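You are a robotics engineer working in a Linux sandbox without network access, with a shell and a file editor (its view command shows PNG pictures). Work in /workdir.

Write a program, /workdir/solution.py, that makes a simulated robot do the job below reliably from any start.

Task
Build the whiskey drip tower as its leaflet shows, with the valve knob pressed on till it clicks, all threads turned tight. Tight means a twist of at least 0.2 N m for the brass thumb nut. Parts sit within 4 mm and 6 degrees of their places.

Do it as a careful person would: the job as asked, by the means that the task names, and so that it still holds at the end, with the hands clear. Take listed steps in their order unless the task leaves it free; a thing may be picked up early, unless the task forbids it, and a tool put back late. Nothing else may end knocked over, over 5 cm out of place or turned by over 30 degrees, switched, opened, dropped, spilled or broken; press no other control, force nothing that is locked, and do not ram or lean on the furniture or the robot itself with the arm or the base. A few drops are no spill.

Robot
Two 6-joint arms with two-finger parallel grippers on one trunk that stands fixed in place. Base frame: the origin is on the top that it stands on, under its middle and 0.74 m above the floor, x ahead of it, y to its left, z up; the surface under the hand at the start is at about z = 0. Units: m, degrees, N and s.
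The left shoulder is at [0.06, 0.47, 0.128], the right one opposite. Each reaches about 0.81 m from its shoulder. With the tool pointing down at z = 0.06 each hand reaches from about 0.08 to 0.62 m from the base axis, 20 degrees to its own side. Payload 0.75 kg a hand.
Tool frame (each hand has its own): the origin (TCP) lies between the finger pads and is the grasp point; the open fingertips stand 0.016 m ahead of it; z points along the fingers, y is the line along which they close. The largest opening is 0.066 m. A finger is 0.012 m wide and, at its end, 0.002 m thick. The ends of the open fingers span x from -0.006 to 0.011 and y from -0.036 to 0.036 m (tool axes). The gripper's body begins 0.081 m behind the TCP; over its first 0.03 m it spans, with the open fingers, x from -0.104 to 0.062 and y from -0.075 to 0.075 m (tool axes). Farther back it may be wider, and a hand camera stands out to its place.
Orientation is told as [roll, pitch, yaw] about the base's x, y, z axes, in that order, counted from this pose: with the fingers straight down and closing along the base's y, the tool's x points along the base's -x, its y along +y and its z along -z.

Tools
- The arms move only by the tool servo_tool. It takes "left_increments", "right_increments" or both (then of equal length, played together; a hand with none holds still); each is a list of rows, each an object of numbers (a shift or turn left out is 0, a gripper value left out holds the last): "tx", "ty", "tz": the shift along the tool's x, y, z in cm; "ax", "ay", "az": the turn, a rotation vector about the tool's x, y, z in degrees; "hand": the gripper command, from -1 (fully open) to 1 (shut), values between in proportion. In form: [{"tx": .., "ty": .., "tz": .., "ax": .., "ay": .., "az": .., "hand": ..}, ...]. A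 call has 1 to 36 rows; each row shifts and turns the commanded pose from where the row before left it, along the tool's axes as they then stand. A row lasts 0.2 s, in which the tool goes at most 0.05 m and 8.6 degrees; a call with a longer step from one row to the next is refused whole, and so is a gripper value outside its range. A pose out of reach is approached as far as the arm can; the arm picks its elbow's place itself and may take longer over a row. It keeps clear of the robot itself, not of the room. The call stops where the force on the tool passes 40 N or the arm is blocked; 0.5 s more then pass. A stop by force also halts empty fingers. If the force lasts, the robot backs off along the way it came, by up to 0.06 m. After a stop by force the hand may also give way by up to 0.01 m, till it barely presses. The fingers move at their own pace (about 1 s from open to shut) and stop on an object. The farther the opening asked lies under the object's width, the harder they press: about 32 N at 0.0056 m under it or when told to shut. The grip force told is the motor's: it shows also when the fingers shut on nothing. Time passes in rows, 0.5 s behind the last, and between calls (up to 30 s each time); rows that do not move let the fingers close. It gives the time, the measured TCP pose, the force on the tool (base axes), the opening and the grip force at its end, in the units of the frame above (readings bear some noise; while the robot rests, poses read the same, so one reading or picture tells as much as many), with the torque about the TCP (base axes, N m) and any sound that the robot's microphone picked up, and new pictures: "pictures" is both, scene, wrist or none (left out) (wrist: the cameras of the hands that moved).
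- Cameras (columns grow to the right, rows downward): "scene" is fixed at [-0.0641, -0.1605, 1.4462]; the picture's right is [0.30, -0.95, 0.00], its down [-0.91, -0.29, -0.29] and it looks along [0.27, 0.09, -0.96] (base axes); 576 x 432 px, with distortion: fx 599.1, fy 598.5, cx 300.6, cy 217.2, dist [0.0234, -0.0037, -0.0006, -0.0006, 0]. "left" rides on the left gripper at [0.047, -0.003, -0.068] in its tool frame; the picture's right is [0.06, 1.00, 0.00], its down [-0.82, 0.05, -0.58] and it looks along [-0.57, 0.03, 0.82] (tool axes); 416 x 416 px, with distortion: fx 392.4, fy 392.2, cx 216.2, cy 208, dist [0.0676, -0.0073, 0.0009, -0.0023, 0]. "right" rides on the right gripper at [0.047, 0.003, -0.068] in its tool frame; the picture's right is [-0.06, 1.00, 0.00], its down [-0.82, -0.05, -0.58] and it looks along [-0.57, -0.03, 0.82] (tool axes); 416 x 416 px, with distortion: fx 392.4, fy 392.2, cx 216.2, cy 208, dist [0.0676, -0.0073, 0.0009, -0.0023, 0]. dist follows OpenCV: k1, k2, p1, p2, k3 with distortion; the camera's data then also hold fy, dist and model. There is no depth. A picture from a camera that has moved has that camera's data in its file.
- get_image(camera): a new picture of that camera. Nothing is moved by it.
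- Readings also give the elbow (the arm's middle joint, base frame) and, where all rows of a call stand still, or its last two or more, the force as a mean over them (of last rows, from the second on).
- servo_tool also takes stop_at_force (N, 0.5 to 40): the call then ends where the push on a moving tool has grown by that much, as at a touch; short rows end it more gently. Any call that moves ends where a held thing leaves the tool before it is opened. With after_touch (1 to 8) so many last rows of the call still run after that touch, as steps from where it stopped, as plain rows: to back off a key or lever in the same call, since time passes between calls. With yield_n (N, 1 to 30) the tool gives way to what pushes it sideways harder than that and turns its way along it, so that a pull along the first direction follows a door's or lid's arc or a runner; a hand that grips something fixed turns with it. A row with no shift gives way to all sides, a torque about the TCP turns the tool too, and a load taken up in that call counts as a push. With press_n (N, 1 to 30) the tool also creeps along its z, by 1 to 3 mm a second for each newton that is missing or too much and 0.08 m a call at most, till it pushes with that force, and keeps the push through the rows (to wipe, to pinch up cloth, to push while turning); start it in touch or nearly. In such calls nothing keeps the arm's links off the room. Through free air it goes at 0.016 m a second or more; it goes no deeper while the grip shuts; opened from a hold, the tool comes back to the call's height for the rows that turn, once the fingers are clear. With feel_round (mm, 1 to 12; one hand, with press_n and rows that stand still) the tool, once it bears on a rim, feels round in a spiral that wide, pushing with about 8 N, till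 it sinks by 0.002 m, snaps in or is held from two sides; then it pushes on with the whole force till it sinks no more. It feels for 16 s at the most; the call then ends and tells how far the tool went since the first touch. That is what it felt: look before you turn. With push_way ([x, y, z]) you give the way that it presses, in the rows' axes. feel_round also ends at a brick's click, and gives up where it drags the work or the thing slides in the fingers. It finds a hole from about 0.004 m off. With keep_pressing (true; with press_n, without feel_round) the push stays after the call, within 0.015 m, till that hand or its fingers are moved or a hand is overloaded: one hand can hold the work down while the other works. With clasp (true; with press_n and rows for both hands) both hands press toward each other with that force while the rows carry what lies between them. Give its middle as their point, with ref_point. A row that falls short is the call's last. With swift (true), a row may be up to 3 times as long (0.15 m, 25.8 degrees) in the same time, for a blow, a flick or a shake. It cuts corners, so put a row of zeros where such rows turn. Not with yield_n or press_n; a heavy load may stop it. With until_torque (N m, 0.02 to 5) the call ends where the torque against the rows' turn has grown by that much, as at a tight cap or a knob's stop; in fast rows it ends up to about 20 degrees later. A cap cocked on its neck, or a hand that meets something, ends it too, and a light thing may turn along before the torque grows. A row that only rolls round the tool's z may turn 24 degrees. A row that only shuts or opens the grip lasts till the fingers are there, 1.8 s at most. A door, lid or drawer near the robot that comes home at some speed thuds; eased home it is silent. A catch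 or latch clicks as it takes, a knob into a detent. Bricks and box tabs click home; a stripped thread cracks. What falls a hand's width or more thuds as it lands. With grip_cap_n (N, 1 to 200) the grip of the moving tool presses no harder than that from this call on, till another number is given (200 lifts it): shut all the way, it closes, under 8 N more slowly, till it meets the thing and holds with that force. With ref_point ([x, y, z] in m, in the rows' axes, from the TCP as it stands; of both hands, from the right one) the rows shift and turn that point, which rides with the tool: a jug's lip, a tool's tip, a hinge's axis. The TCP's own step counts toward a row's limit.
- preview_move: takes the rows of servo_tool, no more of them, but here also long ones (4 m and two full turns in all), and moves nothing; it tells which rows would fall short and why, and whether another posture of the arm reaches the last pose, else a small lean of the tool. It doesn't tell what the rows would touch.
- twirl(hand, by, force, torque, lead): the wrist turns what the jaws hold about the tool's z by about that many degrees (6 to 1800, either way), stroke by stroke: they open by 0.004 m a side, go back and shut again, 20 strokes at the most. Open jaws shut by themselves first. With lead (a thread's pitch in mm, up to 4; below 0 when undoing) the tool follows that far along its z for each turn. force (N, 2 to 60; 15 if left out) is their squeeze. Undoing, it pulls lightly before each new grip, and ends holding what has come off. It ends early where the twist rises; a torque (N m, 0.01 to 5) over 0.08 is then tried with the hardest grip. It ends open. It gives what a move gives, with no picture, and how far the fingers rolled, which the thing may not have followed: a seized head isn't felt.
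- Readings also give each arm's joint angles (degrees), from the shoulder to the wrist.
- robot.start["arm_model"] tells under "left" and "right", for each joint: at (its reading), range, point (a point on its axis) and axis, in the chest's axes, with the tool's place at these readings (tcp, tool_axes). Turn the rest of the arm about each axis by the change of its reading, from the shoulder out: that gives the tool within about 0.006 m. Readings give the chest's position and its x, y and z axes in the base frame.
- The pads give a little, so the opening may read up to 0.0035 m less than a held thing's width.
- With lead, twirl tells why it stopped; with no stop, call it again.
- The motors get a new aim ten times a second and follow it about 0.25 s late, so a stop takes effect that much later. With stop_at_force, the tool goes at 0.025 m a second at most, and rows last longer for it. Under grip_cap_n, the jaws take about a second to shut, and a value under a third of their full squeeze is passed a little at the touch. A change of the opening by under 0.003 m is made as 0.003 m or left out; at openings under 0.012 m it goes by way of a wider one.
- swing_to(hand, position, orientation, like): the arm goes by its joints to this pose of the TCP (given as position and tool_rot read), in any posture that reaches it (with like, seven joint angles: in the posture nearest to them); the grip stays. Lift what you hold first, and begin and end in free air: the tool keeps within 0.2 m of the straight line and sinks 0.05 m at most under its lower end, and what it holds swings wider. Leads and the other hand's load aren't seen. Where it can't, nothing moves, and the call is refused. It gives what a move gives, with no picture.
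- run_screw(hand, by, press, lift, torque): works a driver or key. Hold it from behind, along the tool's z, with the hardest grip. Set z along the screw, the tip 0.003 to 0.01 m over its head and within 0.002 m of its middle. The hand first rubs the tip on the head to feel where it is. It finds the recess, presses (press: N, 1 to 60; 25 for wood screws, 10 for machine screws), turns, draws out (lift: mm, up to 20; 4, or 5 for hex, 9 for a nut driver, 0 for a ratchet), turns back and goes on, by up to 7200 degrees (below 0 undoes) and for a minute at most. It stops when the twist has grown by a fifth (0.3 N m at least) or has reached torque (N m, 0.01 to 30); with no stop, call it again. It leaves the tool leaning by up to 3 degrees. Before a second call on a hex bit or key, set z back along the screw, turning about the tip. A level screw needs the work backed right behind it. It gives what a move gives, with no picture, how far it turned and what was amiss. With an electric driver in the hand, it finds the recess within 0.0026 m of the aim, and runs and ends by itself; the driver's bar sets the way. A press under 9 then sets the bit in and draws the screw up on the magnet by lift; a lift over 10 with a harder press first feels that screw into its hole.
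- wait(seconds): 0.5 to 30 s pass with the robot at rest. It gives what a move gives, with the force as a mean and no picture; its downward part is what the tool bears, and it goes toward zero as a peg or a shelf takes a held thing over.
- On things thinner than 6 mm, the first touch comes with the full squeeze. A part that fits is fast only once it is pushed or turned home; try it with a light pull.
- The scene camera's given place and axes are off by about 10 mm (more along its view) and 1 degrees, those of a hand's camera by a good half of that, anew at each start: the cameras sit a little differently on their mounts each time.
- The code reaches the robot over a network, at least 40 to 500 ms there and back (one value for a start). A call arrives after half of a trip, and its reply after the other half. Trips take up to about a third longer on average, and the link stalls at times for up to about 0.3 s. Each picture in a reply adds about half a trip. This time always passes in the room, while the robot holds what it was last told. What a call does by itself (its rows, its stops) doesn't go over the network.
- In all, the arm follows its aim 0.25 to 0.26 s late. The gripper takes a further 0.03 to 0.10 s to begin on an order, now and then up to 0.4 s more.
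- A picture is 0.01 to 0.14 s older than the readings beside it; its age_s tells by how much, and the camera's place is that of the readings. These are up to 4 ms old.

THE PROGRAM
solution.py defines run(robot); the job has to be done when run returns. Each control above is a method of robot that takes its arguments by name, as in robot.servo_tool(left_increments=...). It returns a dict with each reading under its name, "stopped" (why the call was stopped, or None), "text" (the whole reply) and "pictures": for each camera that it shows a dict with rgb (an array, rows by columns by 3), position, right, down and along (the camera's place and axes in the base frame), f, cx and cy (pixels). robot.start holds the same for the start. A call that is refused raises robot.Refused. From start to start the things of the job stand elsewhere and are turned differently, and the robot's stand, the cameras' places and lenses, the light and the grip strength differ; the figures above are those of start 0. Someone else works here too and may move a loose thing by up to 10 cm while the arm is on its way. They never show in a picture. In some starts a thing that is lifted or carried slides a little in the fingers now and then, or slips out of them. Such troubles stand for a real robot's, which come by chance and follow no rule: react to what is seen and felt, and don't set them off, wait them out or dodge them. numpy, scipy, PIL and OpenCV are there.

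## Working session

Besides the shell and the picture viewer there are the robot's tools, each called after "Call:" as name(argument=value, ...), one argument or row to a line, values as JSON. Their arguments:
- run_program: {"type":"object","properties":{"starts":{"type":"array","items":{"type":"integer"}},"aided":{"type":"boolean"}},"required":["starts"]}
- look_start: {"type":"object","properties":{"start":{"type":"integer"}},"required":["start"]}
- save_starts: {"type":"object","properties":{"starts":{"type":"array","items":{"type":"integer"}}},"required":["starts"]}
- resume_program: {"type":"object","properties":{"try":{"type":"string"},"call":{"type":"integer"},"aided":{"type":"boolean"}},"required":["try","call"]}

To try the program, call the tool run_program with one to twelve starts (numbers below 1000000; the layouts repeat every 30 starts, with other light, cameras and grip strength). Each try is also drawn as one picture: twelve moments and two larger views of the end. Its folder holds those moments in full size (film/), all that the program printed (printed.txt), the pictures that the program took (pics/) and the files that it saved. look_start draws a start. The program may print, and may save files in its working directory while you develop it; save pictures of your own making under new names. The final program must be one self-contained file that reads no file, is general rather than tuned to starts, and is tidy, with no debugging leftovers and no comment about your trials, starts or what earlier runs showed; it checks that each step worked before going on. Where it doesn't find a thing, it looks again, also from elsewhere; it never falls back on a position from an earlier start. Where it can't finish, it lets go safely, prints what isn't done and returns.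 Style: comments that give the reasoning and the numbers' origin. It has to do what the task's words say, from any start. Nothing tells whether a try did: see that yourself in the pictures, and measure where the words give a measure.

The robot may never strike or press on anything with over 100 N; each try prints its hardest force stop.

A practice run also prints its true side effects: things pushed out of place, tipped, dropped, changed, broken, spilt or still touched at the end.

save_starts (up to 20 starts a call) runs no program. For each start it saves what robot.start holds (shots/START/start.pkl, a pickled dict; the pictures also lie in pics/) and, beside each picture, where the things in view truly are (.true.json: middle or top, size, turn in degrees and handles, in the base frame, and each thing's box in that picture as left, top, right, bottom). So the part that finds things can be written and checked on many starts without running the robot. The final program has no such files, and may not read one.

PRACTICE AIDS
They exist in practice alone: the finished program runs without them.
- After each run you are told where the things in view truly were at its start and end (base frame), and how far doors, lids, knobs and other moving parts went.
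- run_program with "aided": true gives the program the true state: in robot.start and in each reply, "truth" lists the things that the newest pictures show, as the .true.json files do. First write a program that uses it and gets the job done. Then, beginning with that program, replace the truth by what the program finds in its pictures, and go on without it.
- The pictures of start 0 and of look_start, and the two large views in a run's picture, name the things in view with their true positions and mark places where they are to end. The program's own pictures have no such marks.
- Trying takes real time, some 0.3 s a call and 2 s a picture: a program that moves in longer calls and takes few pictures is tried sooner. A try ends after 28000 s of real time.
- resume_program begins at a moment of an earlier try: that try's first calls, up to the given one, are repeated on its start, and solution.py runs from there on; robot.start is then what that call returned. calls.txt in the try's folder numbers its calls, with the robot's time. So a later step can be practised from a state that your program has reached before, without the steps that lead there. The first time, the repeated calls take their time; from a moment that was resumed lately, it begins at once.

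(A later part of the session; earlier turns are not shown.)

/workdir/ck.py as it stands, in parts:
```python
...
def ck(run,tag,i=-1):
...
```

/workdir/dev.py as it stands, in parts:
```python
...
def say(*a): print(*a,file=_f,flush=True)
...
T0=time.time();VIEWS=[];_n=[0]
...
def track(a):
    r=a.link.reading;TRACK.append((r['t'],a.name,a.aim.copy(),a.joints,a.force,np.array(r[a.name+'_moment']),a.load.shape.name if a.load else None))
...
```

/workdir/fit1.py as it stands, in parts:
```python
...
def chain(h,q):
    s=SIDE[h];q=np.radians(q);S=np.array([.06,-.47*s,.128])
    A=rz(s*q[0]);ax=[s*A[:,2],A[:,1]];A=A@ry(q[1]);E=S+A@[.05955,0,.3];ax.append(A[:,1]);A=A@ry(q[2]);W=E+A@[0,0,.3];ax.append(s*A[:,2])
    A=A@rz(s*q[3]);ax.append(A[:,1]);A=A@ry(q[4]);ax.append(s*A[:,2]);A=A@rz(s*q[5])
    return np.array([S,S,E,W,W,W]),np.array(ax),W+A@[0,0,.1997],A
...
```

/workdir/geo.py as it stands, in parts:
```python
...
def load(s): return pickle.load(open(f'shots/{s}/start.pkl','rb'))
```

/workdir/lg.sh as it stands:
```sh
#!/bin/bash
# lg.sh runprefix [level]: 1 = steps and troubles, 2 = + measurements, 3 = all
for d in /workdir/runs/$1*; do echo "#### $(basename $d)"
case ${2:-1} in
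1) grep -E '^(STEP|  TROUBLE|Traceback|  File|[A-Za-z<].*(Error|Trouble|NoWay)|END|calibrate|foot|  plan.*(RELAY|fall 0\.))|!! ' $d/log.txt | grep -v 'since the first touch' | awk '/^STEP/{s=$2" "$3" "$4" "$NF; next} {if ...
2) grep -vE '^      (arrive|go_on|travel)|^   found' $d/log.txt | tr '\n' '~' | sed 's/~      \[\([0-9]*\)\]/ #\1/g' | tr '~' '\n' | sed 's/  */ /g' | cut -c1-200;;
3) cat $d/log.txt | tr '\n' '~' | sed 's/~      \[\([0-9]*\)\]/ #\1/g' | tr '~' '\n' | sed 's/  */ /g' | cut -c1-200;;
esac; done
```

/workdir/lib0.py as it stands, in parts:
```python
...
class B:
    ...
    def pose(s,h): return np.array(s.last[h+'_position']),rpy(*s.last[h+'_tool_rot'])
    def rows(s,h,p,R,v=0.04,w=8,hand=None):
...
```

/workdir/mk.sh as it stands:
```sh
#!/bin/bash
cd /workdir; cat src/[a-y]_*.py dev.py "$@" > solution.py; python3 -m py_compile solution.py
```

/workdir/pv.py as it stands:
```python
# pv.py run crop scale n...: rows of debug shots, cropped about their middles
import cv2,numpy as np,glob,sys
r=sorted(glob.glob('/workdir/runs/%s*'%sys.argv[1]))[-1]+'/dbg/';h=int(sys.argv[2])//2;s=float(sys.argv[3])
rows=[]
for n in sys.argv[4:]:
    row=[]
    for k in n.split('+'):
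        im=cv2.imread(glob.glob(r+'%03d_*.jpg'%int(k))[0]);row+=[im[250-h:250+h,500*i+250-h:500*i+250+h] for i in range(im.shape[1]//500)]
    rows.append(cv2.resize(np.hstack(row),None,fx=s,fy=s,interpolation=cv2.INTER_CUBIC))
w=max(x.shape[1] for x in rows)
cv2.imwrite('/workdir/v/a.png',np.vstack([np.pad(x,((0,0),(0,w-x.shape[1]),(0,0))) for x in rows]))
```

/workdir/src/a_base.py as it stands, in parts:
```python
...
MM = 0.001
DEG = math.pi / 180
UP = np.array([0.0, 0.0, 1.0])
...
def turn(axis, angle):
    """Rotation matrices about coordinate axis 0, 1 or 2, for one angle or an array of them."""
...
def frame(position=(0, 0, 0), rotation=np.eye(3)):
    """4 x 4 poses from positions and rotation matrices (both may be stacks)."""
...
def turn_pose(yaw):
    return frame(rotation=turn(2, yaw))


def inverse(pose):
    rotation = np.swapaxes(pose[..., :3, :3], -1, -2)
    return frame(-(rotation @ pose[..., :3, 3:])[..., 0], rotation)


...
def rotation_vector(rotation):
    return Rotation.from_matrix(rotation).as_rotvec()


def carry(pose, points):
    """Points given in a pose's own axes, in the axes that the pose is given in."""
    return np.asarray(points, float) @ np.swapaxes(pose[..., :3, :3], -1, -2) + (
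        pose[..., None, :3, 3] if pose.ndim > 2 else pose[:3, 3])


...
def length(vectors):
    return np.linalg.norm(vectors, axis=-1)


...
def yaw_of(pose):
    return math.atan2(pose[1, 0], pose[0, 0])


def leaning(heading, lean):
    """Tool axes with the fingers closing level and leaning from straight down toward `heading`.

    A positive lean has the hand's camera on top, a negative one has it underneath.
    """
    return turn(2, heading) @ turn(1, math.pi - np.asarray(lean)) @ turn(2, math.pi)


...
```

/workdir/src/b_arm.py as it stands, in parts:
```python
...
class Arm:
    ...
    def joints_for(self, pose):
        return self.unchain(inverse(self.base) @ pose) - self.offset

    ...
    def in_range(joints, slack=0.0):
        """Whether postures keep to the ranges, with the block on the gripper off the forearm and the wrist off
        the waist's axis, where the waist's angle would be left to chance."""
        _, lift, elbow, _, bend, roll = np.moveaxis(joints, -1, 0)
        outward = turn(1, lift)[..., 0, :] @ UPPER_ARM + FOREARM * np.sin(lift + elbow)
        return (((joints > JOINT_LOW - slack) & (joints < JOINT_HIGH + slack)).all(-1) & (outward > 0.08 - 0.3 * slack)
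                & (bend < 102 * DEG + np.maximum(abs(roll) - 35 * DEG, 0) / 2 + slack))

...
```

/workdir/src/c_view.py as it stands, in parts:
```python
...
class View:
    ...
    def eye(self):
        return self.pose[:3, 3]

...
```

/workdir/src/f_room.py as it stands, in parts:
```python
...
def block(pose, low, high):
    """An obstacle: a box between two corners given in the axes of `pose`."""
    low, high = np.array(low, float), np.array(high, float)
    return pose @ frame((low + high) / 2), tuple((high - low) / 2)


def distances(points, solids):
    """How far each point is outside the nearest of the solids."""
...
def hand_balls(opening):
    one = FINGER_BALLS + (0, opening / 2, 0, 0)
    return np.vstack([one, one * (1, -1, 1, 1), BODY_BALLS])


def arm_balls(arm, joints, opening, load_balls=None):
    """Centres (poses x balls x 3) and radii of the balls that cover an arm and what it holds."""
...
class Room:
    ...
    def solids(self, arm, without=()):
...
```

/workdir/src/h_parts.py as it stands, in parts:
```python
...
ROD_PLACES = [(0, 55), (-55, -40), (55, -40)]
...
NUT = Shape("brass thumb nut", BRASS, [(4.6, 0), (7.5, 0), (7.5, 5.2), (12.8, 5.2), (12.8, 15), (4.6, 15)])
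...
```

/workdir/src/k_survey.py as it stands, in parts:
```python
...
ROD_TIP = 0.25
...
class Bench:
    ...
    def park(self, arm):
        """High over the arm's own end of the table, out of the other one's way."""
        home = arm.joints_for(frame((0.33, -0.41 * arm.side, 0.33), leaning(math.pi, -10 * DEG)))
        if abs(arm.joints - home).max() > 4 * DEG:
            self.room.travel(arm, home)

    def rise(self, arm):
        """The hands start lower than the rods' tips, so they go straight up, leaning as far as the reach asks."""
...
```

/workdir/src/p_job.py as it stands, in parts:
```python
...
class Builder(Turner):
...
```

```bash
cd /workdir; cat cs.sh st.sh; ls runs | tail -14; ./cs.sh 041_start108 13 400 | cut -c1-400 | tail -22
```

```text
#!/bin/bash
# cs.sh run step [width]: one step's whole log, packed
cd /workdir; ./st.sh $1 $2 3 2000 | sed 's/ F \[.* \([-0-9.]*\)\]/ Fz\1/; s/^ //; s/missed, height/X/; s/^arrive/a/; s/^edge/e/; s/^go_on/g/; s/ *$//' | tr '\n' ';' | sed 's/;\(measure\|STEP\|plan\|TROUBLE\|nut \)/\n\1/g; s/\(gate[^;]*\);/\1\n/g' | cut -c1-${3:-330}; echo
#!/bin/bash
# st.sh run step [level] [maxlines]: the log of one step
cd /workdir; ./lg.sh $1 ${3:-2} | awk -v s=$2 '/^STEP/{on=($2==s)} on' | grep -v '^== keep\|^ found' | sed 's/; the commanded pose.*//; s/\([0-9]\.[0-9]\)[0-9]\([] ]\)/\1\2/g; s/\[ /[/g; s/ \]/]/g' | cut -c1-150 | head -${4:-40}
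040_start73
040_start77
041_start101
041_start102
041_start104
041_start105
041_start106
041_start108
041_start109
041_start110
041_start111
041_start112
041_start113
041_start96
STEP 13 brass thumb nut t=1474
plan nut left lean -44 w 25.6 cost 0.4 fall 0.0 from [363.5 203.8 6.9];refit [-1.0 -0.8 -0.3] z 6.6 tilt 0.6 score 0.8 0.8 #73;refit [0.5 -0.2 -1.0] z 5.6 tilt 0.1 score 0.4 0.1 #74;MOVED
plan nut left lean -44 w 25.6 cost 0.5 fall 0.0 from [260.2 -51.7 -0.4];refit [0.5 0.1 -0.0] z -0.5 tilt 1.1 score 0.8 0.8 #75;refit [-0.4 0.4 1.1] z 0.7 tilt 1.6 score 0.7 0.7 #76;a [1.6 -2.5 5.0];a [0.1 -0.7 -0.2];g [-0.4 -0.2 0.7] Fz2.3;gripped 24.8 32.7 [0.7 -0.2 -0.3];in hand [0.0 -0.0 0.8] [0.1 0.0 -0.1] score 0.7 0.7 0 #77;a [-1.6 -0.8 0.7];a [1.1 -0.4 0.3]
measure: load-entry [-1. -0.1 11.] tilt [-0.2 -0.0] seat moved [0.1 0.4 0.6] scores 0.8 0.7 [-17, 100, 0] #78;a [-0.8 -0.0 -0.5];a [-0.3 -0.5 -0.7];g [-0.2 0.4 0.0] Fz1.8;press [-0.6 0.5 -5.8] Fz4.4;lowered to 0.2;inspect [0.6 -0.3 -0.7] tilt 0.6 score 0.6 #79;strokes left -44 span 97
nut [0.4 0.0 -0.1] z 236.8 gap 7.1 0.6 0.6 #80;a [0.5 2.5 -1.8];a [-0.2 0.2 -0.8];a [-0.0 -0.4 -0.4];g [-0.5 -1.2 0.7] Fz3.;free [0.6 0.1 -1.1] twist 0.10;free [-0.7 -0.7 -1.2] twist 0.06;free [-1.7 0.1 -0.3] twist -0.01;free [-0.4 -1.8 1.0] twist 0.13;free [-0.5 0.7 1.7] twist 0.15;back [0.6 0.2 0.7];free [0.3 0.4 -1.0] twist 0.12;free [1.0 0.0 -0.3] twist 0.05;free [-0.5 0.3 -0.1] twist 0.02;fre
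nut [-0.5 0.5 0.5] z 237.4 gap 7.8 0.7 0.5 #81;swing [-0.0 0.2 1.1] w 24.4 twist 0.1 [-4.3 1.6 -3.6];back [0.7 0.2 0.7]
nut [-0.1 -0.0 -0.3] z 237.1 gap 7.4 0.7 0.5 #82;swing [-0.4 -0.4 0.5] w 24.4 twist 0.1 [-7.3 4.9 -0.1];back [-0.0 -0.2 -0.5]
nut [-0.0 0.0 -0.2] z 236.9 gap 7.2 0.7 0.5 #83;swing [-0.3 -0.1 -0.4] w 24.8 twist 0.2 [-5.9 3.1 -0.3];back [-0.1 -1.2 -0.2]
nut [-0.2 0.1 -0.5] z 236.4 gap 6.9 0.7 0.5 #84;swing [-0.7 -0.3 -0.3] w 24.7 twist 0.1 [-4.1 2.1 -0.3];back [0.6 0.7 -0.3]
nut [0.5 -0.3 -0.1] z 236.2 gap 5.9 0.7 0.5 #85;swing [-0.2 -0.7 -0.1] w 24.3 twist 0.1 [-5.6 3.8 -0.6];back [0.5 -0.3 0.8]
nut [-0.1 0.0 -0.6] z 235.5 gap 5.9 0.7 0.6 #86;swing [-0.4 -1.0 0.3] w 24.4 twist 0.1 [-5.9 3.1 -1.1];back [-0.0 -0.8 -0.2]
nut [-0.0 0.1 0.0] z 235.5 gap 5.6 0.7 0.5 #87;swing [-0.9 -2.0 -0.2] w 24.9 twist 0.1 [-5.2 2. 0.2];back [-0.2 -0.6 -0.2]
nut [0.4 1.1 -0.4] z 235.1 gap 5.0 0.7 0.5 #88;swing [-0.8 -1.4 -0.5] w 24.6 twist 0.2 [-3.5 0.6 -0.5];back [0.1 -0.6 -0.1]
nut [0.5 1.2 -0.4] z 234.7 gap 4.6 0.7 0.5 #89;swing [-1.1 -2.2 -0.2] w 24.3 twist 0.1 [-3.5 1.8 -2.9];back [0.2 -0.6 -0.2]
nut [0.4 1.2 -0.1] z 234.5 gap 4.2 0.7 0.5 #90;swing [-0.9 -2.0 -0.1] w 24.3 twist 0.2 [-3.2 0.2 -0.4];back [0.5 1.0 0.0]
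nut [0.6 0.1 -0.4] z 234.0 gap 3.9 0.7 0.5 #91;swing [-1.1 -2.8 -0.4] w 24.8 twist 0.1 [-4. 1.6 -3.5];back [-0.3 -0.5 0.1]
nut [0.9 3.1 0.3] z 234.3 gap 2.5 0.7 0.3 #92;swing [-2.3 -4.2 0.5] w 24.3 twist 0.2 [-6. 4. -1.9];back [0.1 0.0 -0.0]
nut [-0.3 1.8 -0.1] z 234.2 gap 2.2 0.2 0.3 #93
TROUBLE the nut does not show on its rod
STEP 13 brass thumb nut t=1767;
```

```bash
cd /workdir; for s in 96 102 105 106 109 110 111 113; do echo "== $s"; ./cs.sh 041_start$s 13 3000 | grep -o 'strokes.*' | cut -c1-40; ./cs.sh 041_start$s 13 400 | grep '^nut' | grep swing | sed 's/^nut \(\[[^]]*\]\) z [0-9.]* gap \([-0-9.]*\) [0-9.]* \([0-9.]*\);\(.*\)swing \(\[[^]]*\]\).*/\1g\2 s\5/' | tr '\n' '|' | cut -c1-900; echo; done
```

```text
== 96
strokes left -44 span 97
nut [-0.4 0.6 0.5] z 237.9 gap 7.7 0.7 0.5 #77;swing [-0.9 -0.3 0.6] w 24.5 twist 0.1 [-5.2 2.2 -0.9];back [-0.8 -0.1 0.7]|nut [0.0 0.1 -0.2] z 237.7 gap 7.3 0.7 0.5 #78;swing [-1.1 -0.4 0.8] w 24.8 twist 0.1 [-8.2 4.6 -5.2];back [-0.1 0.2 -0.9]|nut [0.2 0.7 -0.5] z 237.1 gap 6.8 0.6 0.5 #79;swing [-0.6 0.1 -1.6] w 24.5 twist 0.1 [-3.3 1.9 -2.2];back [0.6 0.2 -0.5]|nut [0.4 0.1 0.2] z 237.3 gap 6.4 0.6 0.5 #80;swing [-0.3 -0.4 -0.5] w 24.3 twist 0.1 [-5.7 3.7 -3.];back [-1.0 -0.2 0.3]|nut [-0.1 0.2 -0.5] z 236.8 gap 6.2 0.7 0.5 #81;swing [-0.3 0.4 -0.5] w 24.7 twist 0.1 [-5.8 4.9 -1.3];back [-0.0 -1.0 0.4]|nut [-0.4 -0.2 -0.6] z 236.1 gap 6.1 0.7 0.5 #82;swing [-1.0 -1.3 -0.5] w 24.8 twist 0.1 [-8.8 7.2 -0.9];back [0.5 0.3 -0.1]|nut [0.5 0.3 -0.0] z 236.1 gap 5.5 0.7 0.6 #83;swing [-0.6 -1.0 -0.7] w 24.3 twist 0.1 [-9.9 6.3 -1.6];back [-0.2 1.1 -0.8]|nut [0.0 -0.5 -0.3] z 235.7 gap 5.3 0

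== 102
strokes right -50 span 120
nut [-0.3 0.0 0.0] z 237.7 gap 7.8 0.6 0.6 #91;swing [1.4 -0.6 -1.1] w 24.6 twist 0.1 [-2.4 -7.1 -0.1];back [-0.0 0.7 0.1]|nut [0.1 0.0 -0.5] z 237.2 gap 7.3 0.7 0.6 #92;swing [1.4 -1.0 -0.3] w 24.6 twist 0.1 [-3.4 -7.9 0.1];back [-0.1 0.5 0.1]|nut [-0.0 -0.0 -0.5] z 236.6 gap 6.9 0.7 0.6 #93;swing [1.6 -0.8 0.1] w 24.5 twist 0.1 [-1.6 -5.7 0.2];back [-0.0 0.5 -0.4]|nut [-0.0 0.1 -0.3] z 236.3 gap 6.6 0.7 0.6 #94;swing [1.3 -0.7 -0.9] w 24.5 twist 0.1 [-1.7 -5.1 -0.9];back [0.5 -0.9 0.1]|nut [0.1 -0.0 -0.6] z 235.7 gap 6.2 0.7 0.6 #95;swing [0.3 -0.6 -0.8] w 24.3 twist 0.1 [0.8 -3.5 -0.1];back [-0.1 0.4 -0.3]|nut [-0.1 0.0 -0.4] z 235.2 gap 5.7 0.7 0.6 #96;swing [1.5 -0.7 -0.8] w 24.3 twist 0.2 [-1.9 -6.4 -0.2];back [-0.5 0.3 0.1]|nut [-0.0 0.2 -0.1] z 235.1 gap 5.2 0.7 0.6 #97;swing [1.6 -0.3 0.1] w 24.3 twist 0.2 [-3.2 -7.5 0.4];back [-0.1 0.0 -0.7]|nut [0.1 -0.0 -0.4] z 234.6 gap 4.8 

== 105

== 106

== 109
strokes left -44 span 105
nut [0.0 -0.0 0.5] z 236.9 gap 7.7 0.7 0.6 #76;swing [0.6 0.0 -0.3] w 24.7 twist 0.1 [-6.6 5.5 -1.1];back [0.7 -1.0 0.6]|nut [-0.2 0.1 -0.5] z 236.4 gap 7.4 0.7 0.5 #77;swing [0.3 0.2 0.2] w 24.4 twist 0.1 [-6.1 6.1 0.];back [-0.5 0.7 0.1]|nut [-0.1 -0.0 -0.2] z 236.1 gap 7.1 0.6 0.5 #78;swing [0.4 1.2 -0.2] w 25.0 twist 0.1 [-5.8 4.1 -0.4];back [-0.0 0.7 -0.3]|nut [0.0 0.1 -0.3] z 235.7 gap 6.2 0.7 0.5 #79;swing [0.3 0.2 -0.7] w 24.2 twist 0.1 [-8. 6.9 0.4];back [0.5 -0.0 0.5]|nut [0.0 -0.1 -0.5] z 235.2 gap 6.3 0.7 0.6 #80;swing [0.2 -0.4 0.1] w 25.0 twist 0.1 [-7.2 6.2 -0.1];back [-0.2 -0.1 0.9]|nut [0.1 -0.0 -0.1] z 235.0 gap 5.6 0.7 0.5 #81;swing [0.5 0.3 0.4] w 24.2 twist 0.1 [-7. 5.3 -0.5];back [0.4 0.1 -0.4]|nut [-0.1 0.1 -0.5] z 234.5 gap 5.6 0.7 0.6 #82;swing [0.6 1.0 -0.9] w 25.0 twist 0.0 [-6.7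 4.5 -0.4];back [0.5 -0.4 -1.5]|nut [0.0 -0.1 -0.4] z 234.1 gap 4.8 0.7 0.5 #83;swi

== 110
strokes left -44 span 82
nut [0.0 0.1 0.2] z 237.4 gap 7.8 0.7 0.5 #75;swing [0.2 -0.0 -0.5] w 24.6 twist 0.1 [-6.9 6.1 -3.5];back [0.5 0.9 -0.1]|nut [-0.0 0.1 -0.4] z 236.9 gap 7.1 0.7 0.5 #76;swing [0.5 0.3 -0.6] w 25.0 twist 0.1 [-2.1 0.4 -0.9];back [-0.4 -0.3 -0.2]|

== 111
strokes left -38 span 120
nut [-0.4 -0.3 0.1] z 237.8 gap 8.0 0.6 0.6 #85;swing [-0.1 -0.1 0.7] w 24.3 twist 0.1 [-5.1 4.2 -0.2];back [-0.6 -0.2 -0.0]|nut [0.0 0.2 0.1] z 237.9 gap 7.5 0.6 0.6 #86;swing [0.4 0.7 0.3] w 24.3 twist 0.1 [-2.4 1.4 -1.6];back [0.0 -0.8 1.2]|nut [-0.1 -0.0 -0.8] z 237.0 gap 7.1 0.6 0.6 #87;swing [-0.0 -0.0 0.3] w 24.3 twist 0.1 [-2. 0.8 -2.];back [-0.2 0.3 -0.2]|nut [-0.0 0.0 -0.1] z 236.9 gap 6.8 0.7 0.7 #88;swing [-0.0 -0.0 -0.8] w 24.3 twist 0.1 [-3. 4. 0.2];back [-0.3 -0.3 -0.3]|nut [-0.3 0.0 -0.2] z 236.7 gap 6.6 0.6 0.7 #89;swing [-0.3 -0.0 -0.2] w 24.3 twist 0.1 [-3.2 3.8 -0.3];back [0.4 -0.0 -0.8]|

== 113
strokes left -44 span 120
nut [-0.4 -0.0 0.3] z 237.8 gap 7.7 0.6 0.6 #76;swing [0.2 0.3 0.6] w 24.6 twist 0.1 [-6. 4.7 -0.9];back [0.5 0.3 -0.1]|nut [-0.3 0.0 -0.3] z 237.5 gap 7.3 0.6 0.6 #77;swing [-0.2 -0.3 -0.1] w 24.6 twist 0.1 [-5.6 4.2 -0.6];back [-0.0 -0.2 0.0]|nut [0.1 -0.0 -0.4] z 237.0 gap 6.6 0.6 0.6 #78;swing [0.3 0.4 -0.0] w 24.4 twist 0.1 [-6.8 4.8 -0.2];back [-0.4 0.1 0.6]|nut [-0.0 0.2 -0.3] z 236.6 gap 6.3 0.6 0.6 #79;swing [-0.0 0.5 0.5] w 24.4 twist 0.1 [-5.4 2.9 -4.4];back [-0. -0.3 -0.1]|nut [-0.1 -0.0 -0.5] z 236.1 gap 5.8 0.7 0.6 #80;swing [-0.0 0.1 -0.3] w 24.4 twist 0.1 [-5. 3.2 -1.1];back [0.1 0.9 1.]|nut [0.0 0.0 -0.4] z 235.7 gap 5.2 0.7 0.6 #81;swing [-0.1 -0.0 0.7] w 24.4 twist 0.1 [-5.7 3.3 0.4];back [-0.5 0.2 0.3]|nut [-0.0 0.1 -0.4] z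 235.2 gap 5.0 0.7 0.5 #82;swing [-0.1 0.1 0.2] w 24.4 twist 0.1 [-6.1 5.4 -1.8];back [1. -0.1 0.6]|nut [-0.0 -0.1 -0.3] z 234.9 gap 4.4 0.7 0.5 #8
```

```bash
cd /workdir; ls runs | tr '\n' ' '; for r in runs/03[3-9]*; do echo $r $(grep -c 'feel' $r/log.txt 2>/dev/null) $(grep -c 'swing' $r/log.txt 2>/dev/null); done
```

```text
002_start1 004_start9 005_start9 006_start9 007_start21 007_start39 007_start9 008_start9 009_start1 010_start1 011_start1 012_start0 013_start17 013_start7 014_start13 014_start20 014_start22 014_start26 014_start6 014_start7 015_start13 016_start7 017_start7 018_start7 019_start7 020_start7 021_start17 021_start22 021_start6 021_start7 022_start6 022_start7 023_start6 024_start6 025_start6 026_start6 027_start6 028_start6 029_start6 030_start6 031_start6 032_start6 033_start6 034_start6 035_start6 036_start6 037_start6 038_start6 039_start6 040_start60 040_start61 040_start62 040_start63 040_start64 040_start65 040_start67 040_start68 040_start69 040_start70 040_start73 040_start77 041_start101 041_start102 041_start104 041_start105 041_start106 041_start108 041_start109 041_start110 041_start111 041_start112 041_start113 041_start96 runs/033_start6 0 0
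runs/034_start6 0 0
runs/035_start6 0 0
runs/036_start6 0 0
runs/037_start6 0 0
runs/038_start6 0 0
runs/039_start6 0 0
```

```bash
cd /workdir; cat ck.py; ls runs/041_start108/ | tr '\n' ' '; cat > t34.py <<'E'
from ck import *
import ck as C
b,_=ck('041_start108','trouble',0)
nut=[p for p in b.room.parts if p.shape is NUT and p.fitted][0]
print('nut',nut.pose[:3,3]/MM,'foot',b.foot.pose[:3,3]/MM,yaw_of(b.foot.pose)/DEG)
print([carry(b.foot.pose,(x*MM,y*MM,.25))/MM for x,y in ROD_PLACES])
arm=b.arms[0]
T=pickle.load(open('runs/041_start108/track.pkl','rb')) if os.path.exists('runs/041_start108/track.pkl') else None
print(T is None)
print(arm.goal, arm.joints_for(arm.goal)/DEG)
for a in range(0,100,12):
    tool=frame(nut.pose[:3,3])@turn_pose(-a*DEG)@frame(-nut.pose[:3,3])@arm.goal
    j=arm.joints_for(tool)
    c,r=arm_balls(arm,j[None],0.0256)
    out=[]
    for p in b.room.parts:
        if p is not nut:
            g=(distances(c,p.shape.solids(p.pose))-r)[0]
            if g.min()<0.02: out.append((p.shape.name,round(g.min()/MM,1),int(g.argmin())))
    g=(distances(c,b.room.fixed)-r)[0]
    print(a,j/DEG,out,round(g.min()/MM),g.argmin())
E
python3 t34.py; python3 pv.py 041_start108 500 0.6 82+88 92+93
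```

```text
from off import *
import __main__
class FakeLink:
    reading={}
def ck(run,tag,i=-1):
    f=sorted(glob.glob('/workdir/runs/%s/ck_%s_*'%(run,tag)),key=lambda f:float(f.split('_')[-1][:-4]))[i]
    class U(pickle.Unpickler):
        def persistent_load(self,k): return FakeLink() if k=='LINK' else STEPS[k] if isinstance(k,int) else SHAPES[k]
        def find_class(self,m,n): return getattr(sys.modules['off'],n) if m.startswith('<') else super().find_class(m,n)
    Arm.joints=property(lambda s:s.aim);Arm.width=property(lambda s:s.opening)
    b,x=U(open(f,'rb')).load()
    for k,v in dict(failed=[],shaken=False,plan=None,weighed=set()).items(): b.__dict__.setdefault(k,v)
    return b,x
ck_done0_327.1.pkl ck_done10_1285.1.pkl ck_done11_1393.0.pkl ck_done12_1474.1.pkl ck_done1_423.2.pkl ck_done2_514.9.pkl ck_done3_606.0.pkl ck_done4_706.0.pkl ck_done5_803.6.pkl ck_done6_881.4.pkl ck_done7_982.0.pkl ck_done8_1104.3.pkl ck_done9_1204.7.pkl ck_done_220.5.pkl ck_trouble_1766.6.pkl dbg log.txt printed.txt solution.py views.pkl nut [445.    28.01 234.31] foot [390.15  23.94  -0.02] -85.75612241985509
[array([445.  ,  28.01, 249.98]), array([346.19,  75.83, 249.98]), array([354.33, -33.87, 249.98])]Traceback (most recent call last):
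  File "/workdir/t34.py", line 8, in <module>
    T=pickle.load(open('runs/041_start108/track.pkl','rb')) if os.path.exists('runs/041_start108/track.pkl') else None
                                                               ^^
NameError: name 'os' is not defined. Did you forget to import 'os'?
```

View /workdir/v/a.png

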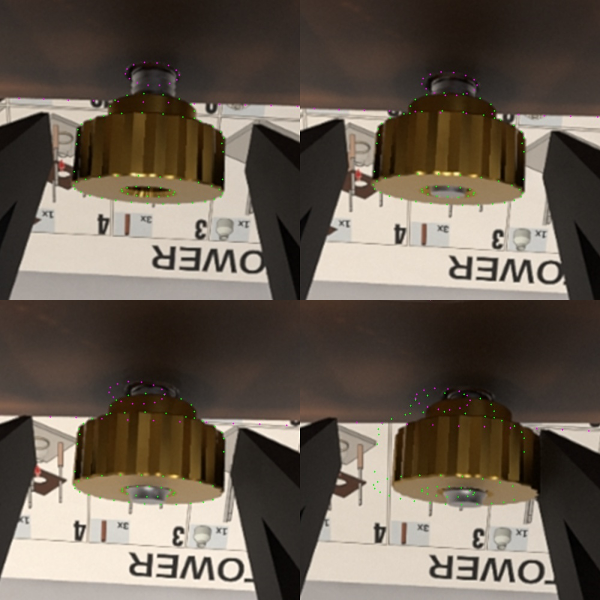

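```bash
cd /workdir; sed -i '/^T=/d;/print(T is/d' t34.py; python3 t34.py
```

```text
nut [445.    28.01 234.31] foot [390.15  23.94  -0.02] -85.75612241985509
[array([445.  ,  28.01, 249.98]), array([346.19,  75.83, 249.98]), array([354.33, -33.87, 249.98])]
[[-0.72  0.    0.69  0.44]
 [-0.    1.   -0.    0.03]
 [-0.69 -0.   -0.72  0.25]
 [ 0.    0.    0.    1.  ]] [ 60.96  31.17  50.18 -36.89  78.53  62.2 ]
0 [ 60.96  31.17  50.18 -36.89  78.53  62.2 ] [('tower foot', np.float64(8.5), 24), ('long black spacer', np.float64(17.9), 8), ('walnut tower deck', np.float64(8.9), 8)] 204 68
12 [ 58.91  24.67  60.89 -32.35  66.81  52.96] [('tower foot', np.float64(8.5), 8), ('long black spacer', np.float64(17.9), 8), ('walnut tower deck', np.float64(8.9), 8)] 217 68
24 [ 56.08  20.17  67.95 -25.06  57.05  39.77] [('tower foot', np.float64(8.5), 24), ('long black spacer', np.float64(17.9), 8), ('walnut tower deck', np.float64(8.9), 8)] 235 68
36 [ 52.62  17.42  72.13 -13.9   50.05  22.11] [('tower foot', np.float64(8.5), 24), ('long black spacer', np.float64(17.9), 24), ('walnut tower deck', np.float64(8.9), 8)] 256 68
48 [48.78 16.41 73.65  0.7  47.2   0.75] [('tower foot', np.float64(8.5), 24), ('long black spacer', np.float64(17.9), 24), ('walnut tower deck', np.float64(8.9), 8)] 279 67
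60 [ 44.91  17.16  72.56  15.6   49.33 -20.92] [('tower foot', np.float64(8.5), 24), ('long black spacer', np.float64(17.9), 24), ('walnut tower deck', np.float64(8.9), 8)] 199 8
72 [ 41.37  19.66  68.83  27.35  55.79 -39.22] [('tower foot', np.float64(8.5), 24), ('long black spacer', np.float64(17.9), 24), ('walnut tower deck', np.float64(8.9), 24)] 199 8
84 [ 38.44  23.89  62.27  35.15  65.19 -53.04] [('tower foot', np.float64(8.5), 24), ('long black spacer', np.float64(17.9), 24), ('walnut tower deck', np.float64(8.9), 24)] 186 47
96 [ 36.27  30.03  52.27  40.    76.59 -62.84] [('tower foot', np.float64(8.5), 24), ('long black spacer', np.float64(17.9), 24), ('walnut tower deck', np.float64(8.9), 8)] 173 47
```

```bash
cd /workdir; ./cs.sh 041_start112 8 420 | grep -v measure | head -14; cat > t35.py <<'E'
from ck import *
b,_=ck('041_start112','trouble',-1)
T=pickle.load(open('runs/041_start112/track.pkl','rb'))
arm=b.arms[1]
for t,n,aim,j,F,M,l in T:
    if n=='right' and t>1000:
        a=arm.chain(aim);r=arm.chain(j)
        d=(a[2][:3,3]-r[2][:3,3])/MM
        if length(d)>12: 
            c,rad=arm_balls(arm,j[None]-arm.offset,0.039)
            c=c[0][:len(hand_balls(0.03))];rad=rad[:len(c)]
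            rr=length(c[:,:2]-arm.shoulder[:2])-rad;k=rr.argmin()
            print('%.0f'%t,np.round(j/DEG),'miss',np.round(d),'tcp',np.round((r[2][:3,3]-arm.shoulder*(1,1,0))/MM),'minr %.0f z %.0f ball %d'%(rr[k]/MM,c[k,2]/MM,k))
E
python3 t35.py | tail -30
```

```text
STEP 8 drip spreader t=1090;tower [0.2 -0.1 0.] yaw -0.1 1590
plan spreader right lean 44 w 24.0 cost 0.6 fall 0.0 from [170.5 -382.7 5.5];refit [0.6 -0.8 -1.1] z 4.4 tilt 10.6 score 0.8 0.8 #44;refit [-0.3 0.4 0.6] z 5.0 tilt 10.8 score 0.7 0.7 #45;a [-0.7 -0.6 0.4];a [0.9 -0.0 1.2];g [-5.9 3.2 -9.9] Fz1.7;a [-5.9 2.7 -10.7];a [-5.7 3.2 -9.4];a [-6.5 2.6 -9.0];a [-5.3 2.1 -9.9];gripped 0.0 25.5 [5.0 -1.7 9.7]
TROUBLE the fingers did not close on the drip spreader as they should
STEP 8 drip spreader t=1131;tower [-0.3 -0.1 0.] yaw 0.1 1680
plan spreader right lean -38 w 24.0 cost 1.1 fall 0.0 from [170.3 -383.1 5.2];refit [-0.0 -0.0 -1.0] z 4.2 tilt 10.2 score 0.7 0.7 #46;refit [0.1 -0.0 0.7] z 5.0 tilt 10.6 score 0.8 0.8 #47;a [-2.5 1.9 -5.7];a [-2.4 1.3 -4.3];a [-2.5 2.1 -4.9];a [-1.6 1.4 -4.7];g [-12.2 10.1 -29.1] Fz1.4;a [-11.7 9.6 -29.5];a [-11.7 9.6 -29.5];a [-11.7 9.6 -29.5];a [-11.7 9.6 -29.5];gripped 0.0 25.5 [11.7 -9.6 29.5]
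TROUBLE the fingers did not close on the drip spreader as they should
STEP 8 drip spreader t=1201;tower [0.3 0.0 0.] yaw -0.0 1675
plan spreader right lean 24 w 24.0 cost 2.8 fall 0.0 from [170.2 -383.1 4.1];refit [0.2 0.0 -0.0] z 4.1 tilt 10.2 score 0.7 0.7 #48;refit [0.0 -0.0 0.2] z 4.4 tilt 10.2 score 0.8 0.8 #49;a [-1.6 2.8 -17.5];a [-4.5 4.2 -15.5];a [-4.9 2.9 -15.8];a [-5.2 3.8 -16.0];g [-10.9 8.5 -43.0] Fz0.5;a [-11.8 8.2 -41.2];a [-11.8 8.2 -41.2];a [-11.8 8.2 -41.2];a [-11.8 8.2 -41.2];gripped 0.0 25.7 [11.8 -8.5 41.1]
TROUBLE the fingers did not close on the drip spreader as they should
STEP 8 drip spreader t=1275;tower [-0.2 0.2 0.] yaw -0.0 1611
plan spreader right lean -24 w 24.0 cost 3.9 fall 0.0 from [170.3 -383.1 4.0];refit [0.2 -0.1 -0.2] z 3.8 tilt 10.1 score 0.8 0.8 #50;refit [0.0 0.1 1.3] z 5.1 tilt 10.5 score 0.8 0.7 #51;a [-4. 1.8 -14.0];a [-4.4 2.0 -15.3];a [-3.8 3.3 -14.8];a [-3.2 4.2 -15.2];g [-8.7 8.8 -42.3] Fz-0.8;a [-8.6 9.2 -42.4];a [-8.6 9.2 -42.4];a [-8.6 9.2 -42.4];a [-8.6 9.2 -42.4];gripped 0.0 26.0 [8.8 -8.9 42.5]
TROUBLE the fingers did not close on the drip spreader as they should
STEP 8 drip spreader t=1346;tower [0.6 -0.2 0.] yaw -0.1 1651
plan spreader right lean 50 w 24.0 cost 4.4 fall 0.0 from [170.5 -383.2 4.1];refit [0.4 -0.3 0.3] z 4.4 tilt 10.5 score 0.7 0.7 #52;refit [-0.0 0.3 0.3] z 4.8 tilt 10.6 score 0.7 0.7 #53;a [-0.6 0.1 0.9];a [-0.2 0.1 -0.0];g [-0.7 -0.4 0.1] Fz0.9;gripped 22.6 33.0 [0.5 0.4 -0.3];in hand [-0.1 -0.0 0.1] [-0.0 -0.1 -0.0] score 0.7 0.7 0 #54;a [1.4 -2.4 4.8];a [-0.4 0.9 0.5]
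1130 [  6.  -6. 146.  23.  69.  11.] miss [-27.   7. -37.] tcp [125.  85.  39.] minr 115 z 70 ball 29
1189 [   3.  -15.  147.   22.   71. -164.] miss [ -7.   3. -12.] tcp [131.  77.  58.] minr 87 z 197 ball 54
1192 [   2.  -15.  147.   22.   71. -164.] miss [-10.   5. -16.] tcp [131.  76.  59.] minr 86 z 197 ball 54
1194 [   2.  -15.  147.   22.   71. -164.] miss [-12.   6. -20.] tcp [130.  77.  59.] minr 87 z 198 ball 54
1195 [   2.  -15.  147.   22.   71. -164.] miss [-14.  10. -29.] tcp [130.  77.  59.] minr 87 z 198 ball 54
1196 [   2.  -15.  147.   22.   71. -164.] miss [-10.   6. -19.] tcp [130.  77.  59.] minr 87 z 198 ball 54
1198 [   3.  -15.  147.   22.   71. -164.] miss [-15.  10. -32.] tcp [130.  77.  59.] minr 86 z 198 ball 54
1198 [   3.  -15.  147.   22.   71. -164.] miss [-29.  14. -56.] tcp [130.  77.  59.] minr 86 z 198 ball 54
1199 [   3.  -15.  147.   22.   71. -164.] miss [-47.  14. -78.] tcp [130.  77.  59.] minr 86 z 198 ball 54
1200 [   3.  -15.  147.   22.   71. -164.] miss [-66.   8. -97.] tcp [130.  77.  59.] minr 86 z 198 ball 54
1260 [ 16. -26. 148.  14.  70.  24.] miss [ -4.   3. -20.] tcp [121.  82.  75.] minr 105 z 152 ball 40
1262 [ 14. -28. 149.  15.  68.  28.] miss [ -8.   5. -33.] tcp [124.  80.  73.] minr 98 z 149 ball 40
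1265 [ 14. -28. 149.  15.  67.  28.] miss [-15.   6. -46.] tcp [125.  81.  73.] minr 97 z 149 ball 40
1267 [ 14. -28. 149.  15.  67.  28.] miss [-22.   6. -58.] tcp [125.  81.  73.] minr 97 z 149 ball 40
1268 [ 14. -28. 149.  15.  67.  28.] miss [ -9.   7. -37.] tcp [125.  81.  73.] minr 97 z 149 ball 40
1268 [ 14. -28. 149.  15.  67.  28.] miss [-10.   6. -32.] tcp [125.  81.  73.] minr 97 z 149 ball 40
1271 [ 14. -27. 149.  15.  67.  28.] miss [-14.   8. -44.] tcp [126.  81.  72.] minr 98 z 148 ball 40
1272 [ 14. -27. 149.  15.  67.  28.] miss [-31.   8. -77.] tcp [126.  81.  72.] minr 98 z 148 ball 40
1272 [ 14. -27. 149.  15.  67.  28.] miss [ -52.   -0. -104.] tcp [126.  81.  72.] minr 98 z 148 ball 40
1273 [ 14. -27. 149.  15.  67.  28.] miss [ -75.  -17. -126.] tcp [126.  81.  72.] minr 98 z 148 ball 40
1331 [  15.  -28.  149.   15.   67. -152.] miss [ -6.   2. -16.] tcp [124.  83.  72.] minr 79 z 216 ball 55
1334 [  15.  -29.  150.   15.   67. -151.] miss [-11.   3. -30.] tcp [124.  83.  73.] minr 79 z 217 ball 55
1336 [  15.  -29.  150.   15.   67. -150.] miss [-16.   5. -42.] tcp [123.  81.  73.] minr 79 z 217 ball 55
1338 [  15.  -29.  150.   14.   68. -151.] miss [-21.   6. -55.] tcp [123.  80.  73.] minr 78 z 217 ball 55
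1339 [  15.  -29.  150.   14.   68. -151.] miss [ -8.   7. -37.] tcp [123.  80.  73.] minr 78 z 217 ball 55
1340 [  15.  -29.  150.   14.   68. -151.] miss [ -8.   6. -31.] tcp [123.  80.  73.] minr 78 z 217 ball 55
1342 [  15.  -29.  150.   15.   68. -151.] miss [-11.   9. -45.] tcp [123.  80.  73.] minr 77 z 217 ball 55
1343 [  15.  -29.  150.   15.   68. -151.] miss [-25.   9. -79.] tcp [123.  80.  73.] minr 77 z 217 ball 55
1344 [  15.  -29.  150.   15.   68. -151.] miss [ -44.    1. -108.] tcp [123.  80.  73.] minr 77 z 217 ball 55
1344 [  15.  -29.  150.   15.   68. -151.] miss [ -65.  -16. -130.] tcp [123.  80.  73.] minr 77 z 217 ball 55
```

```bash
cd /workdir; cat > t35.py <<'E'
from ck import *
b,_=ck('041_start112','trouble',-1)
arms={a.name:a for a in b.arms}
def seg(p,a,c):
    s=np.clip((p-a)@(c-a)/((c-a)@(c-a)),0,1)
    return length(p-a-s[:,None]*(c-a))
S=np.array([-0.016,0,0.03,0.06,0.09,0.12,0.16,0.2])
def feats(arm,j):
    e,w,t=arm.chain(j)
    p=t[:3,3]-S[:,None]*t[:3,2]
    return seg(p,arm.shoulder*(1,1,0),arm.shoulder)/MM,seg(p,arm.shoulder,e)/MM,length(p-arm.shoulder)/MM
ok=[]
for f in glob.glob('runs/*/track.pkl'):
    for r in pickle.load(open(f,'rb')):
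        t,n,aim,j=r[:4];arm=arms[n]
        d=length(arm.chain(aim)[2][:3,3]-arm.chain(j)[2][:3,3])/MM
        if '112' in f and round(t) in (1130,1194,1200,1265,1273,1336,1344,1124,1127): print(round(t),round(d),*[np.round(x) for x in feats(arm,j)])
        if j[2]>130*DEG and not('112' in f and 1100<t<1350): ok.append((f,t,feats(arm,j)))
A=np.array([o[2] for o in ok]);print(len(A));print(*np.round(A.min(0)));print(*np.round(np.percentile(A,2,axis=0)))
print([ok[i][:2] for i in A[:,0].argmin(0)])
E
python3 t35.py | tail -30
```

```text
1130 46 [148. 151. 158. 167. 177. 188. 207. 233.] [180. 176. 171. 172. 177. 186. 199. 213.] [180. 176. 171. 172. 177. 188. 207. 233.]
1194 24 [149. 151. 156. 162. 169. 181. 202. 228.] [171. 166. 162. 163. 169. 179. 194. 209.] [171. 166. 162. 163. 169. 181. 202. 228.]
1200 118 [149. 151. 156. 162. 169. 181. 202. 228.] [170. 166. 162. 163. 169. 179. 194. 209.] [170. 166. 162. 163. 169. 181. 202. 228.]
1265 48 [148. 149. 151. 153. 159. 169. 190. 217.] [164. 159. 153. 153. 159. 169. 184. 200.] [164. 159. 153. 153. 159. 169. 190. 217.]
1273 147 [149. 150. 152. 154. 159. 170. 191. 217.] [165. 160. 154. 154. 159. 170. 185. 201.] [165. 160. 154. 154. 159. 170. 191. 217.]
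1336 45 [147. 148. 149. 152. 157. 168. 189. 216.] [163. 158. 152. 152. 157. 168. 183. 200.] [163. 158. 152. 152. 157. 168. 189. 216.]
1344 117 [146. 146. 148. 151. 156. 168. 189. 216.] [162. 156. 150. 151. 156. 167. 183. 200.] [162. 156. 150. 151. 156. 168. 189. 216.]
1344 146 [146. 146. 148. 151. 156. 168. 189. 216.] [162. 156. 150. 151. 156. 167. 183. 200.] [162. 156. 150. 151. 156. 168. 189. 216.]
275
[132. 142. 157. 168. 179. 192. 204. 193.] [140. 147. 158. 168. 179. 190. 198. 181.] [140. 147. 158. 168. 179. 192. 204. 193.]
[145. 150. 163. 178. 192. 210. 221. 225.] [167. 167. 171. 178. 191. 201. 207. 207.] [167. 167. 171. 180. 193. 210. 221. 225.]
[('runs/041_start112/track.pkl', 1871.7), ('runs/041_start112/track.pkl', 1871.7), ('runs/041_start112/track.pkl', 1413.2), ('runs/041_start112/track.pkl', 1413.2), ('runs/041_start112/track.pkl', 1350.4), ('runs/041_start112/track.pkl', 1350.4), ('runs/040_start65/track.pkl', 1061.1), ('runs/040_start65/track.pkl', 1061.1)]
```

```bash
cd /workdir; cat > e18.py <<'E'
def run1(robot):
    b=Builder(robot)
    for arm in b.arms: b.rise(arm)
    b.room.unseen=[block(np.eye(4), (0.1, -0.3, 0), (0.8, 0.3, ROD_TIP + 0.01))]
    for arm in b.arms: b.park(arm)
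    arm=b.arms[1];rng=np.random.default_rng(1);out=[]
    while len(out)<700 and time.time()-T0<420:
        kind=len(out)%7
        if kind<4: p=arm.shoulder*(1,1,0)+turn(2,rng.uniform(0,1.5))[:,0]*rng.uniform(0.09,0.17)+UP*(rng.uniform(0.01,0.1) if kind<3 else rng.uniform(0.1,0.3))
        elif kind<6: p=turn(2,rng.uniform(-1.5,0.8))[:,0]*rng.uniform(0.04,0.14)+UP*rng.uniform(0.01,0.3 if kind==4 else 0.08)
        else: p=np.array([rng.uniform(0.05,0.4),rng.uniform(0.1,0.35),rng.uniform(0.02,0.4)])
        j=arm.joints_for(frame(p,leaning(rng.uniform(0,6.3),rng.uniform(-80,80)*DEG)))
        if not arm.in_range(j) or abs(j[3])>110*DEG: continue
        path=np.vstack([np.linspace(arm.joints,arm.joints+0.7*(j-arm.joints),11),np.linspace(arm.joints+0.7*(j-arm.joints),j,27)[1:]])
        poses=arm.chain(path)[2];rows=[]
        for step in inverse(poses[:-1])@poses[1:]:
            rows.append(dict(zip(("tx","ty","tz","ax","ay","az"),map(float,np.r_[step[:3,3]*100,rotation_vector(step[:3,:3])/DEG]))))
        try: r=robot.preview_move(right_increments=rows)
        except robot.Refused as e: say('refused',e);continue
        out.append((kind,path,r['text']))
        if len(out)<8: say(kind,{k:v for k,v in r.items()})
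    pickle.dump(out,open('prev.pkl','wb'))
E
./mk.sh e18.py
```

```text
(no output)
```

Call:
run_program(
  starts=[0],
)

```text
start 0: the program ran to its end; ended at 215 s after 704 calls; force stops 0; side effects: none; picture: runs/042_start0/film.png
truly, at the start (base frame, m): tower foot middle [0.407, 0.013, 0.125], turned -86.0 degrees; catch flask middle [0.223, -0.374, 0.039], turned 129.0 degrees; short copper spacer middle [0.275, 0.175, 0.052], turned -90.0 degrees; long black spacer middle [0.325, 0.2, 0.062], turned -90.0 degrees; short copper spacer middle [0.275, 0.225, 0.052], turned -90.0 degrees; long black spacer middle [0.325, 0.25, 0.062], turned -90.0 degrees; short copper spacer middle [0.275, 0.275, 0.052], turned -90.0 degrees; long black spacer middle [0.325, 0.3, 0.062], turned -90.0 degrees; walnut tower deck middle [0.458, 0.366, 0.024], turned -90.0 degrees; walnut tower deck middle [0.458, 0.214, 0.024], turned -90.0 degrees; clear spice jar middle [0.164, -0.242, 0.035], turned 119.0 degrees; stem filter middle [0.201, -0.002, 0.039], turned -81.0 degrees; spice basket middle [0.302, -0.145, 0.036], turned 157.0 degrees; drip spreader middle [0.638, -0.372, 0.008], turned -95.0 degrees; amber whiskey tank middle [0.179, -0.106, 0.041], turned -107.0 degrees; valve rod middle [0.49, -0.27, 0.057], turned -90.0 degrees
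truly, at the end (base frame, m): tower foot middle [0.407, 0.013, 0.125], turned -86.0 degrees; catch flask middle [0.223, -0.374, 0.039], turned 129.0 degrees; short copper spacer middle [0.275, 0.175, 0.052], turned -90.0 degrees; long black spacer middle [0.325, 0.2, 0.062], turned -90.0 degrees; short copper spacer middle [0.275, 0.225, 0.052], turned -90.0 degrees; long black spacer middle [0.325, 0.25, 0.062], turned -90.0 degrees; short copper spacer middle [0.275, 0.275, 0.052], turned -90.0 degrees; long black spacer middle [0.325, 0.3, 0.062], turned -90.0 degrees; walnut tower deck middle [0.458, 0.366, 0.024], turned -90.0 degrees; walnut tower deck middle [0.458, 0.214, 0.024], turned -90.0 degrees; clear spice jar middle [0.164, -0.242, 0.035], turned 119.0 degrees; stem filter middle [0.201, -0.002, 0.039], turned -81.0 degrees; spice basket middle [0.302, -0.145, 0.036], turned 157.0 degrees; drip spreader middle [0.638, -0.372, 0.008], turned -95.0 degrees; amber whiskey tank middle [0.179, -0.106, 0.041], turned -107.0 degrees; valve rod middle [0.49, -0.27, 0.057], turned -90.0 degrees
```

```bash
cd /workdir; head -5 runs/042_start0/log.txt | cut -c1-700; python3 - <<'E'
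import pickle,re,collections
o=pickle.load(open('runs/042_start0/prev.pkl','rb'))
c=collections.Counter((k,re.sub(r'[-\d.]+','N',t)[:170]) for k,p,t in o)
for k,v in c.most_common(25): print(v,k)
E
```

```text
0 {'stopped': None, 'text': 'every row is in reach', 'every row is in reach': '', 'pictures': {}}
1 {'stopped': None, 'text': "right hand would fall short: row 26, 27, 28, 29, 30, 31, 32, 33, 34, 35, 36 (row 26: the arm would meet the robot's body; short by 0.005 m and 1.0 degrees; no clear posture reaches the last pose from here)", 'right hand would fall short': "row 26, 27, 28, 29, 30, 31, 32, 33, 34, 35, 36 (row 26: the arm would meet the robot's body; short by 0.005 m and 1.0 degrees; no clear posture reaches the last pose from here)", 'pictures': {}}
2 {'stopped': None, 'text': "right hand would fall short: row 23, 24, 25, 26, 27, 28, 29, 30, 31, 32, 33, 34, 35, 36 (row 23: the arm would meet the robot's body; short by 0.003 m and 1.0 degrees; no clear posture reaches the last pose from here)", 'right hand would fall short': "row 23, 24, 25, 26, 27, 28, 29, 30, 31, 32, 33, 34, 35, 36 (row 23: the arm would meet the robot's body; short by 0.003 m and 1.0 degrees; no clear posture reaches the last pose from here)", 'pictures': {}}
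3 {'stopped': None, 'text': 'every row is in reach', 'every row is in reach': '', 'pictures': {}}
4 {'stopped': None, 'text': 'every row is in reach', 'every row is in reach': '', 'pictures': {}}
96 (3, 'every row is in reach')
91 (6, 'every row is in reach')
70 (4, 'every row is in reach')
50 (5, 'every row is in reach')
37 (0, 'every row is in reach')
31 (2, 'every row is in reach')
27 (1, 'every row is in reach')
6 (2, "right hand would fall short: row N, N, N, N, N, N, N, N, N, N (row N: the arm would meet the robot's body; short by N m and N degrees; no clear posture reaches the last p")
6 (0, "right hand would fall short: row N, N, N, N, N, N, N, N, N, N, N, N, N (row N: the arm would meet the robot's body; short by N m and N degrees; no clear posture reaches t")
6 (5, "right hand would fall short: row N, N, N, N, N, N (row N: the arm would meet the robot's body; short by N m and N degrees; no clear posture reaches the last pose from her")
5 (2, "right hand would fall short: row N, N, N, N, N, N (row N: the arm would meet the robot's body; short by N m and N degrees; no clear posture reaches the last pose from her")
5 (1, "right hand would fall short: row N, N, N, N, N, N, N, N, N, N, N, N, N (row N: the arm would meet the robot's body; short by N m and N degrees; no clear posture reaches t")
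5 (0, "right hand would fall short: row N, N, N, N, N, N, N, N, N, N, N, N, N, N, N, N, N (row N: the arm would meet the robot's body; short by N m and N degrees; no clear postu")
5 (1, "right hand would fall short: row N, N, N, N, N, N (row N: the arm would meet the robot's body; short by N m and N degrees; no clear posture reaches the last pose from her")
5 (5, "right hand would fall short: row N, N, N, N, N (row N: the arm would meet the robot's body; short by N m and N degrees; no clear posture reaches the last pose from here)")
5 (5, "right hand would fall short: row N, N, N, N, N, N, N (row N: the arm would meet the robot's body; short by N m and N degrees; no clear posture reaches the last pose from ")
5 (5, "right hand would fall short: row N, N, N, N (row N: the arm would meet the robot's body; short by N m and N degrees; no clear posture reaches the last pose from here)")
4 (1, "right hand would fall short: row N, N, N, N, N, N, N, N, N, N, N (row N: the arm would meet the robot's body; short by N m and N degrees; no clear posture reaches the las")
4 (2, "right hand would fall short: row N, N, N, N, N, N, N, N, N, N, N, N, N, N (row N: the arm would meet the robot's body; short by N m and N degrees; no clear posture reache")
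4 (1, "right hand would fall short: row N (row N: the arm would meet the robot's body; short by N m and N degrees; no clear posture reaches the last pose from here; it does with")
4 (0, "right hand would fall short: row N, N, N, N, N, N (row N: the arm would meet the robot's body; short by N m and N degrees; no clear posture reaches the last pose from her")
4 (1, "right hand would fall short: row N, N, N, N, N, N, N, N, N, N, N, N, N, N (row N: the arm would meet the robot's body; short by N m and N degrees; no clear posture reache")
4 (1, "right hand would fall short: row N, N, N, N, N, N, N, N, N (row N: the arm would meet the robot's body; short by N m and N degrees; no clear posture reaches the last pose")
4 (4, "right hand would fall short: row N (row N: the arm would meet the robot's body; short by N m and N degrees; no clear posture reaches the last pose from here; it does with")
4 (5, "right hand would fall short: row N, N, N (row N: the arm would meet the robot's body; short by N m and N degrees; no clear posture reaches the last pose from here; it doe")
```

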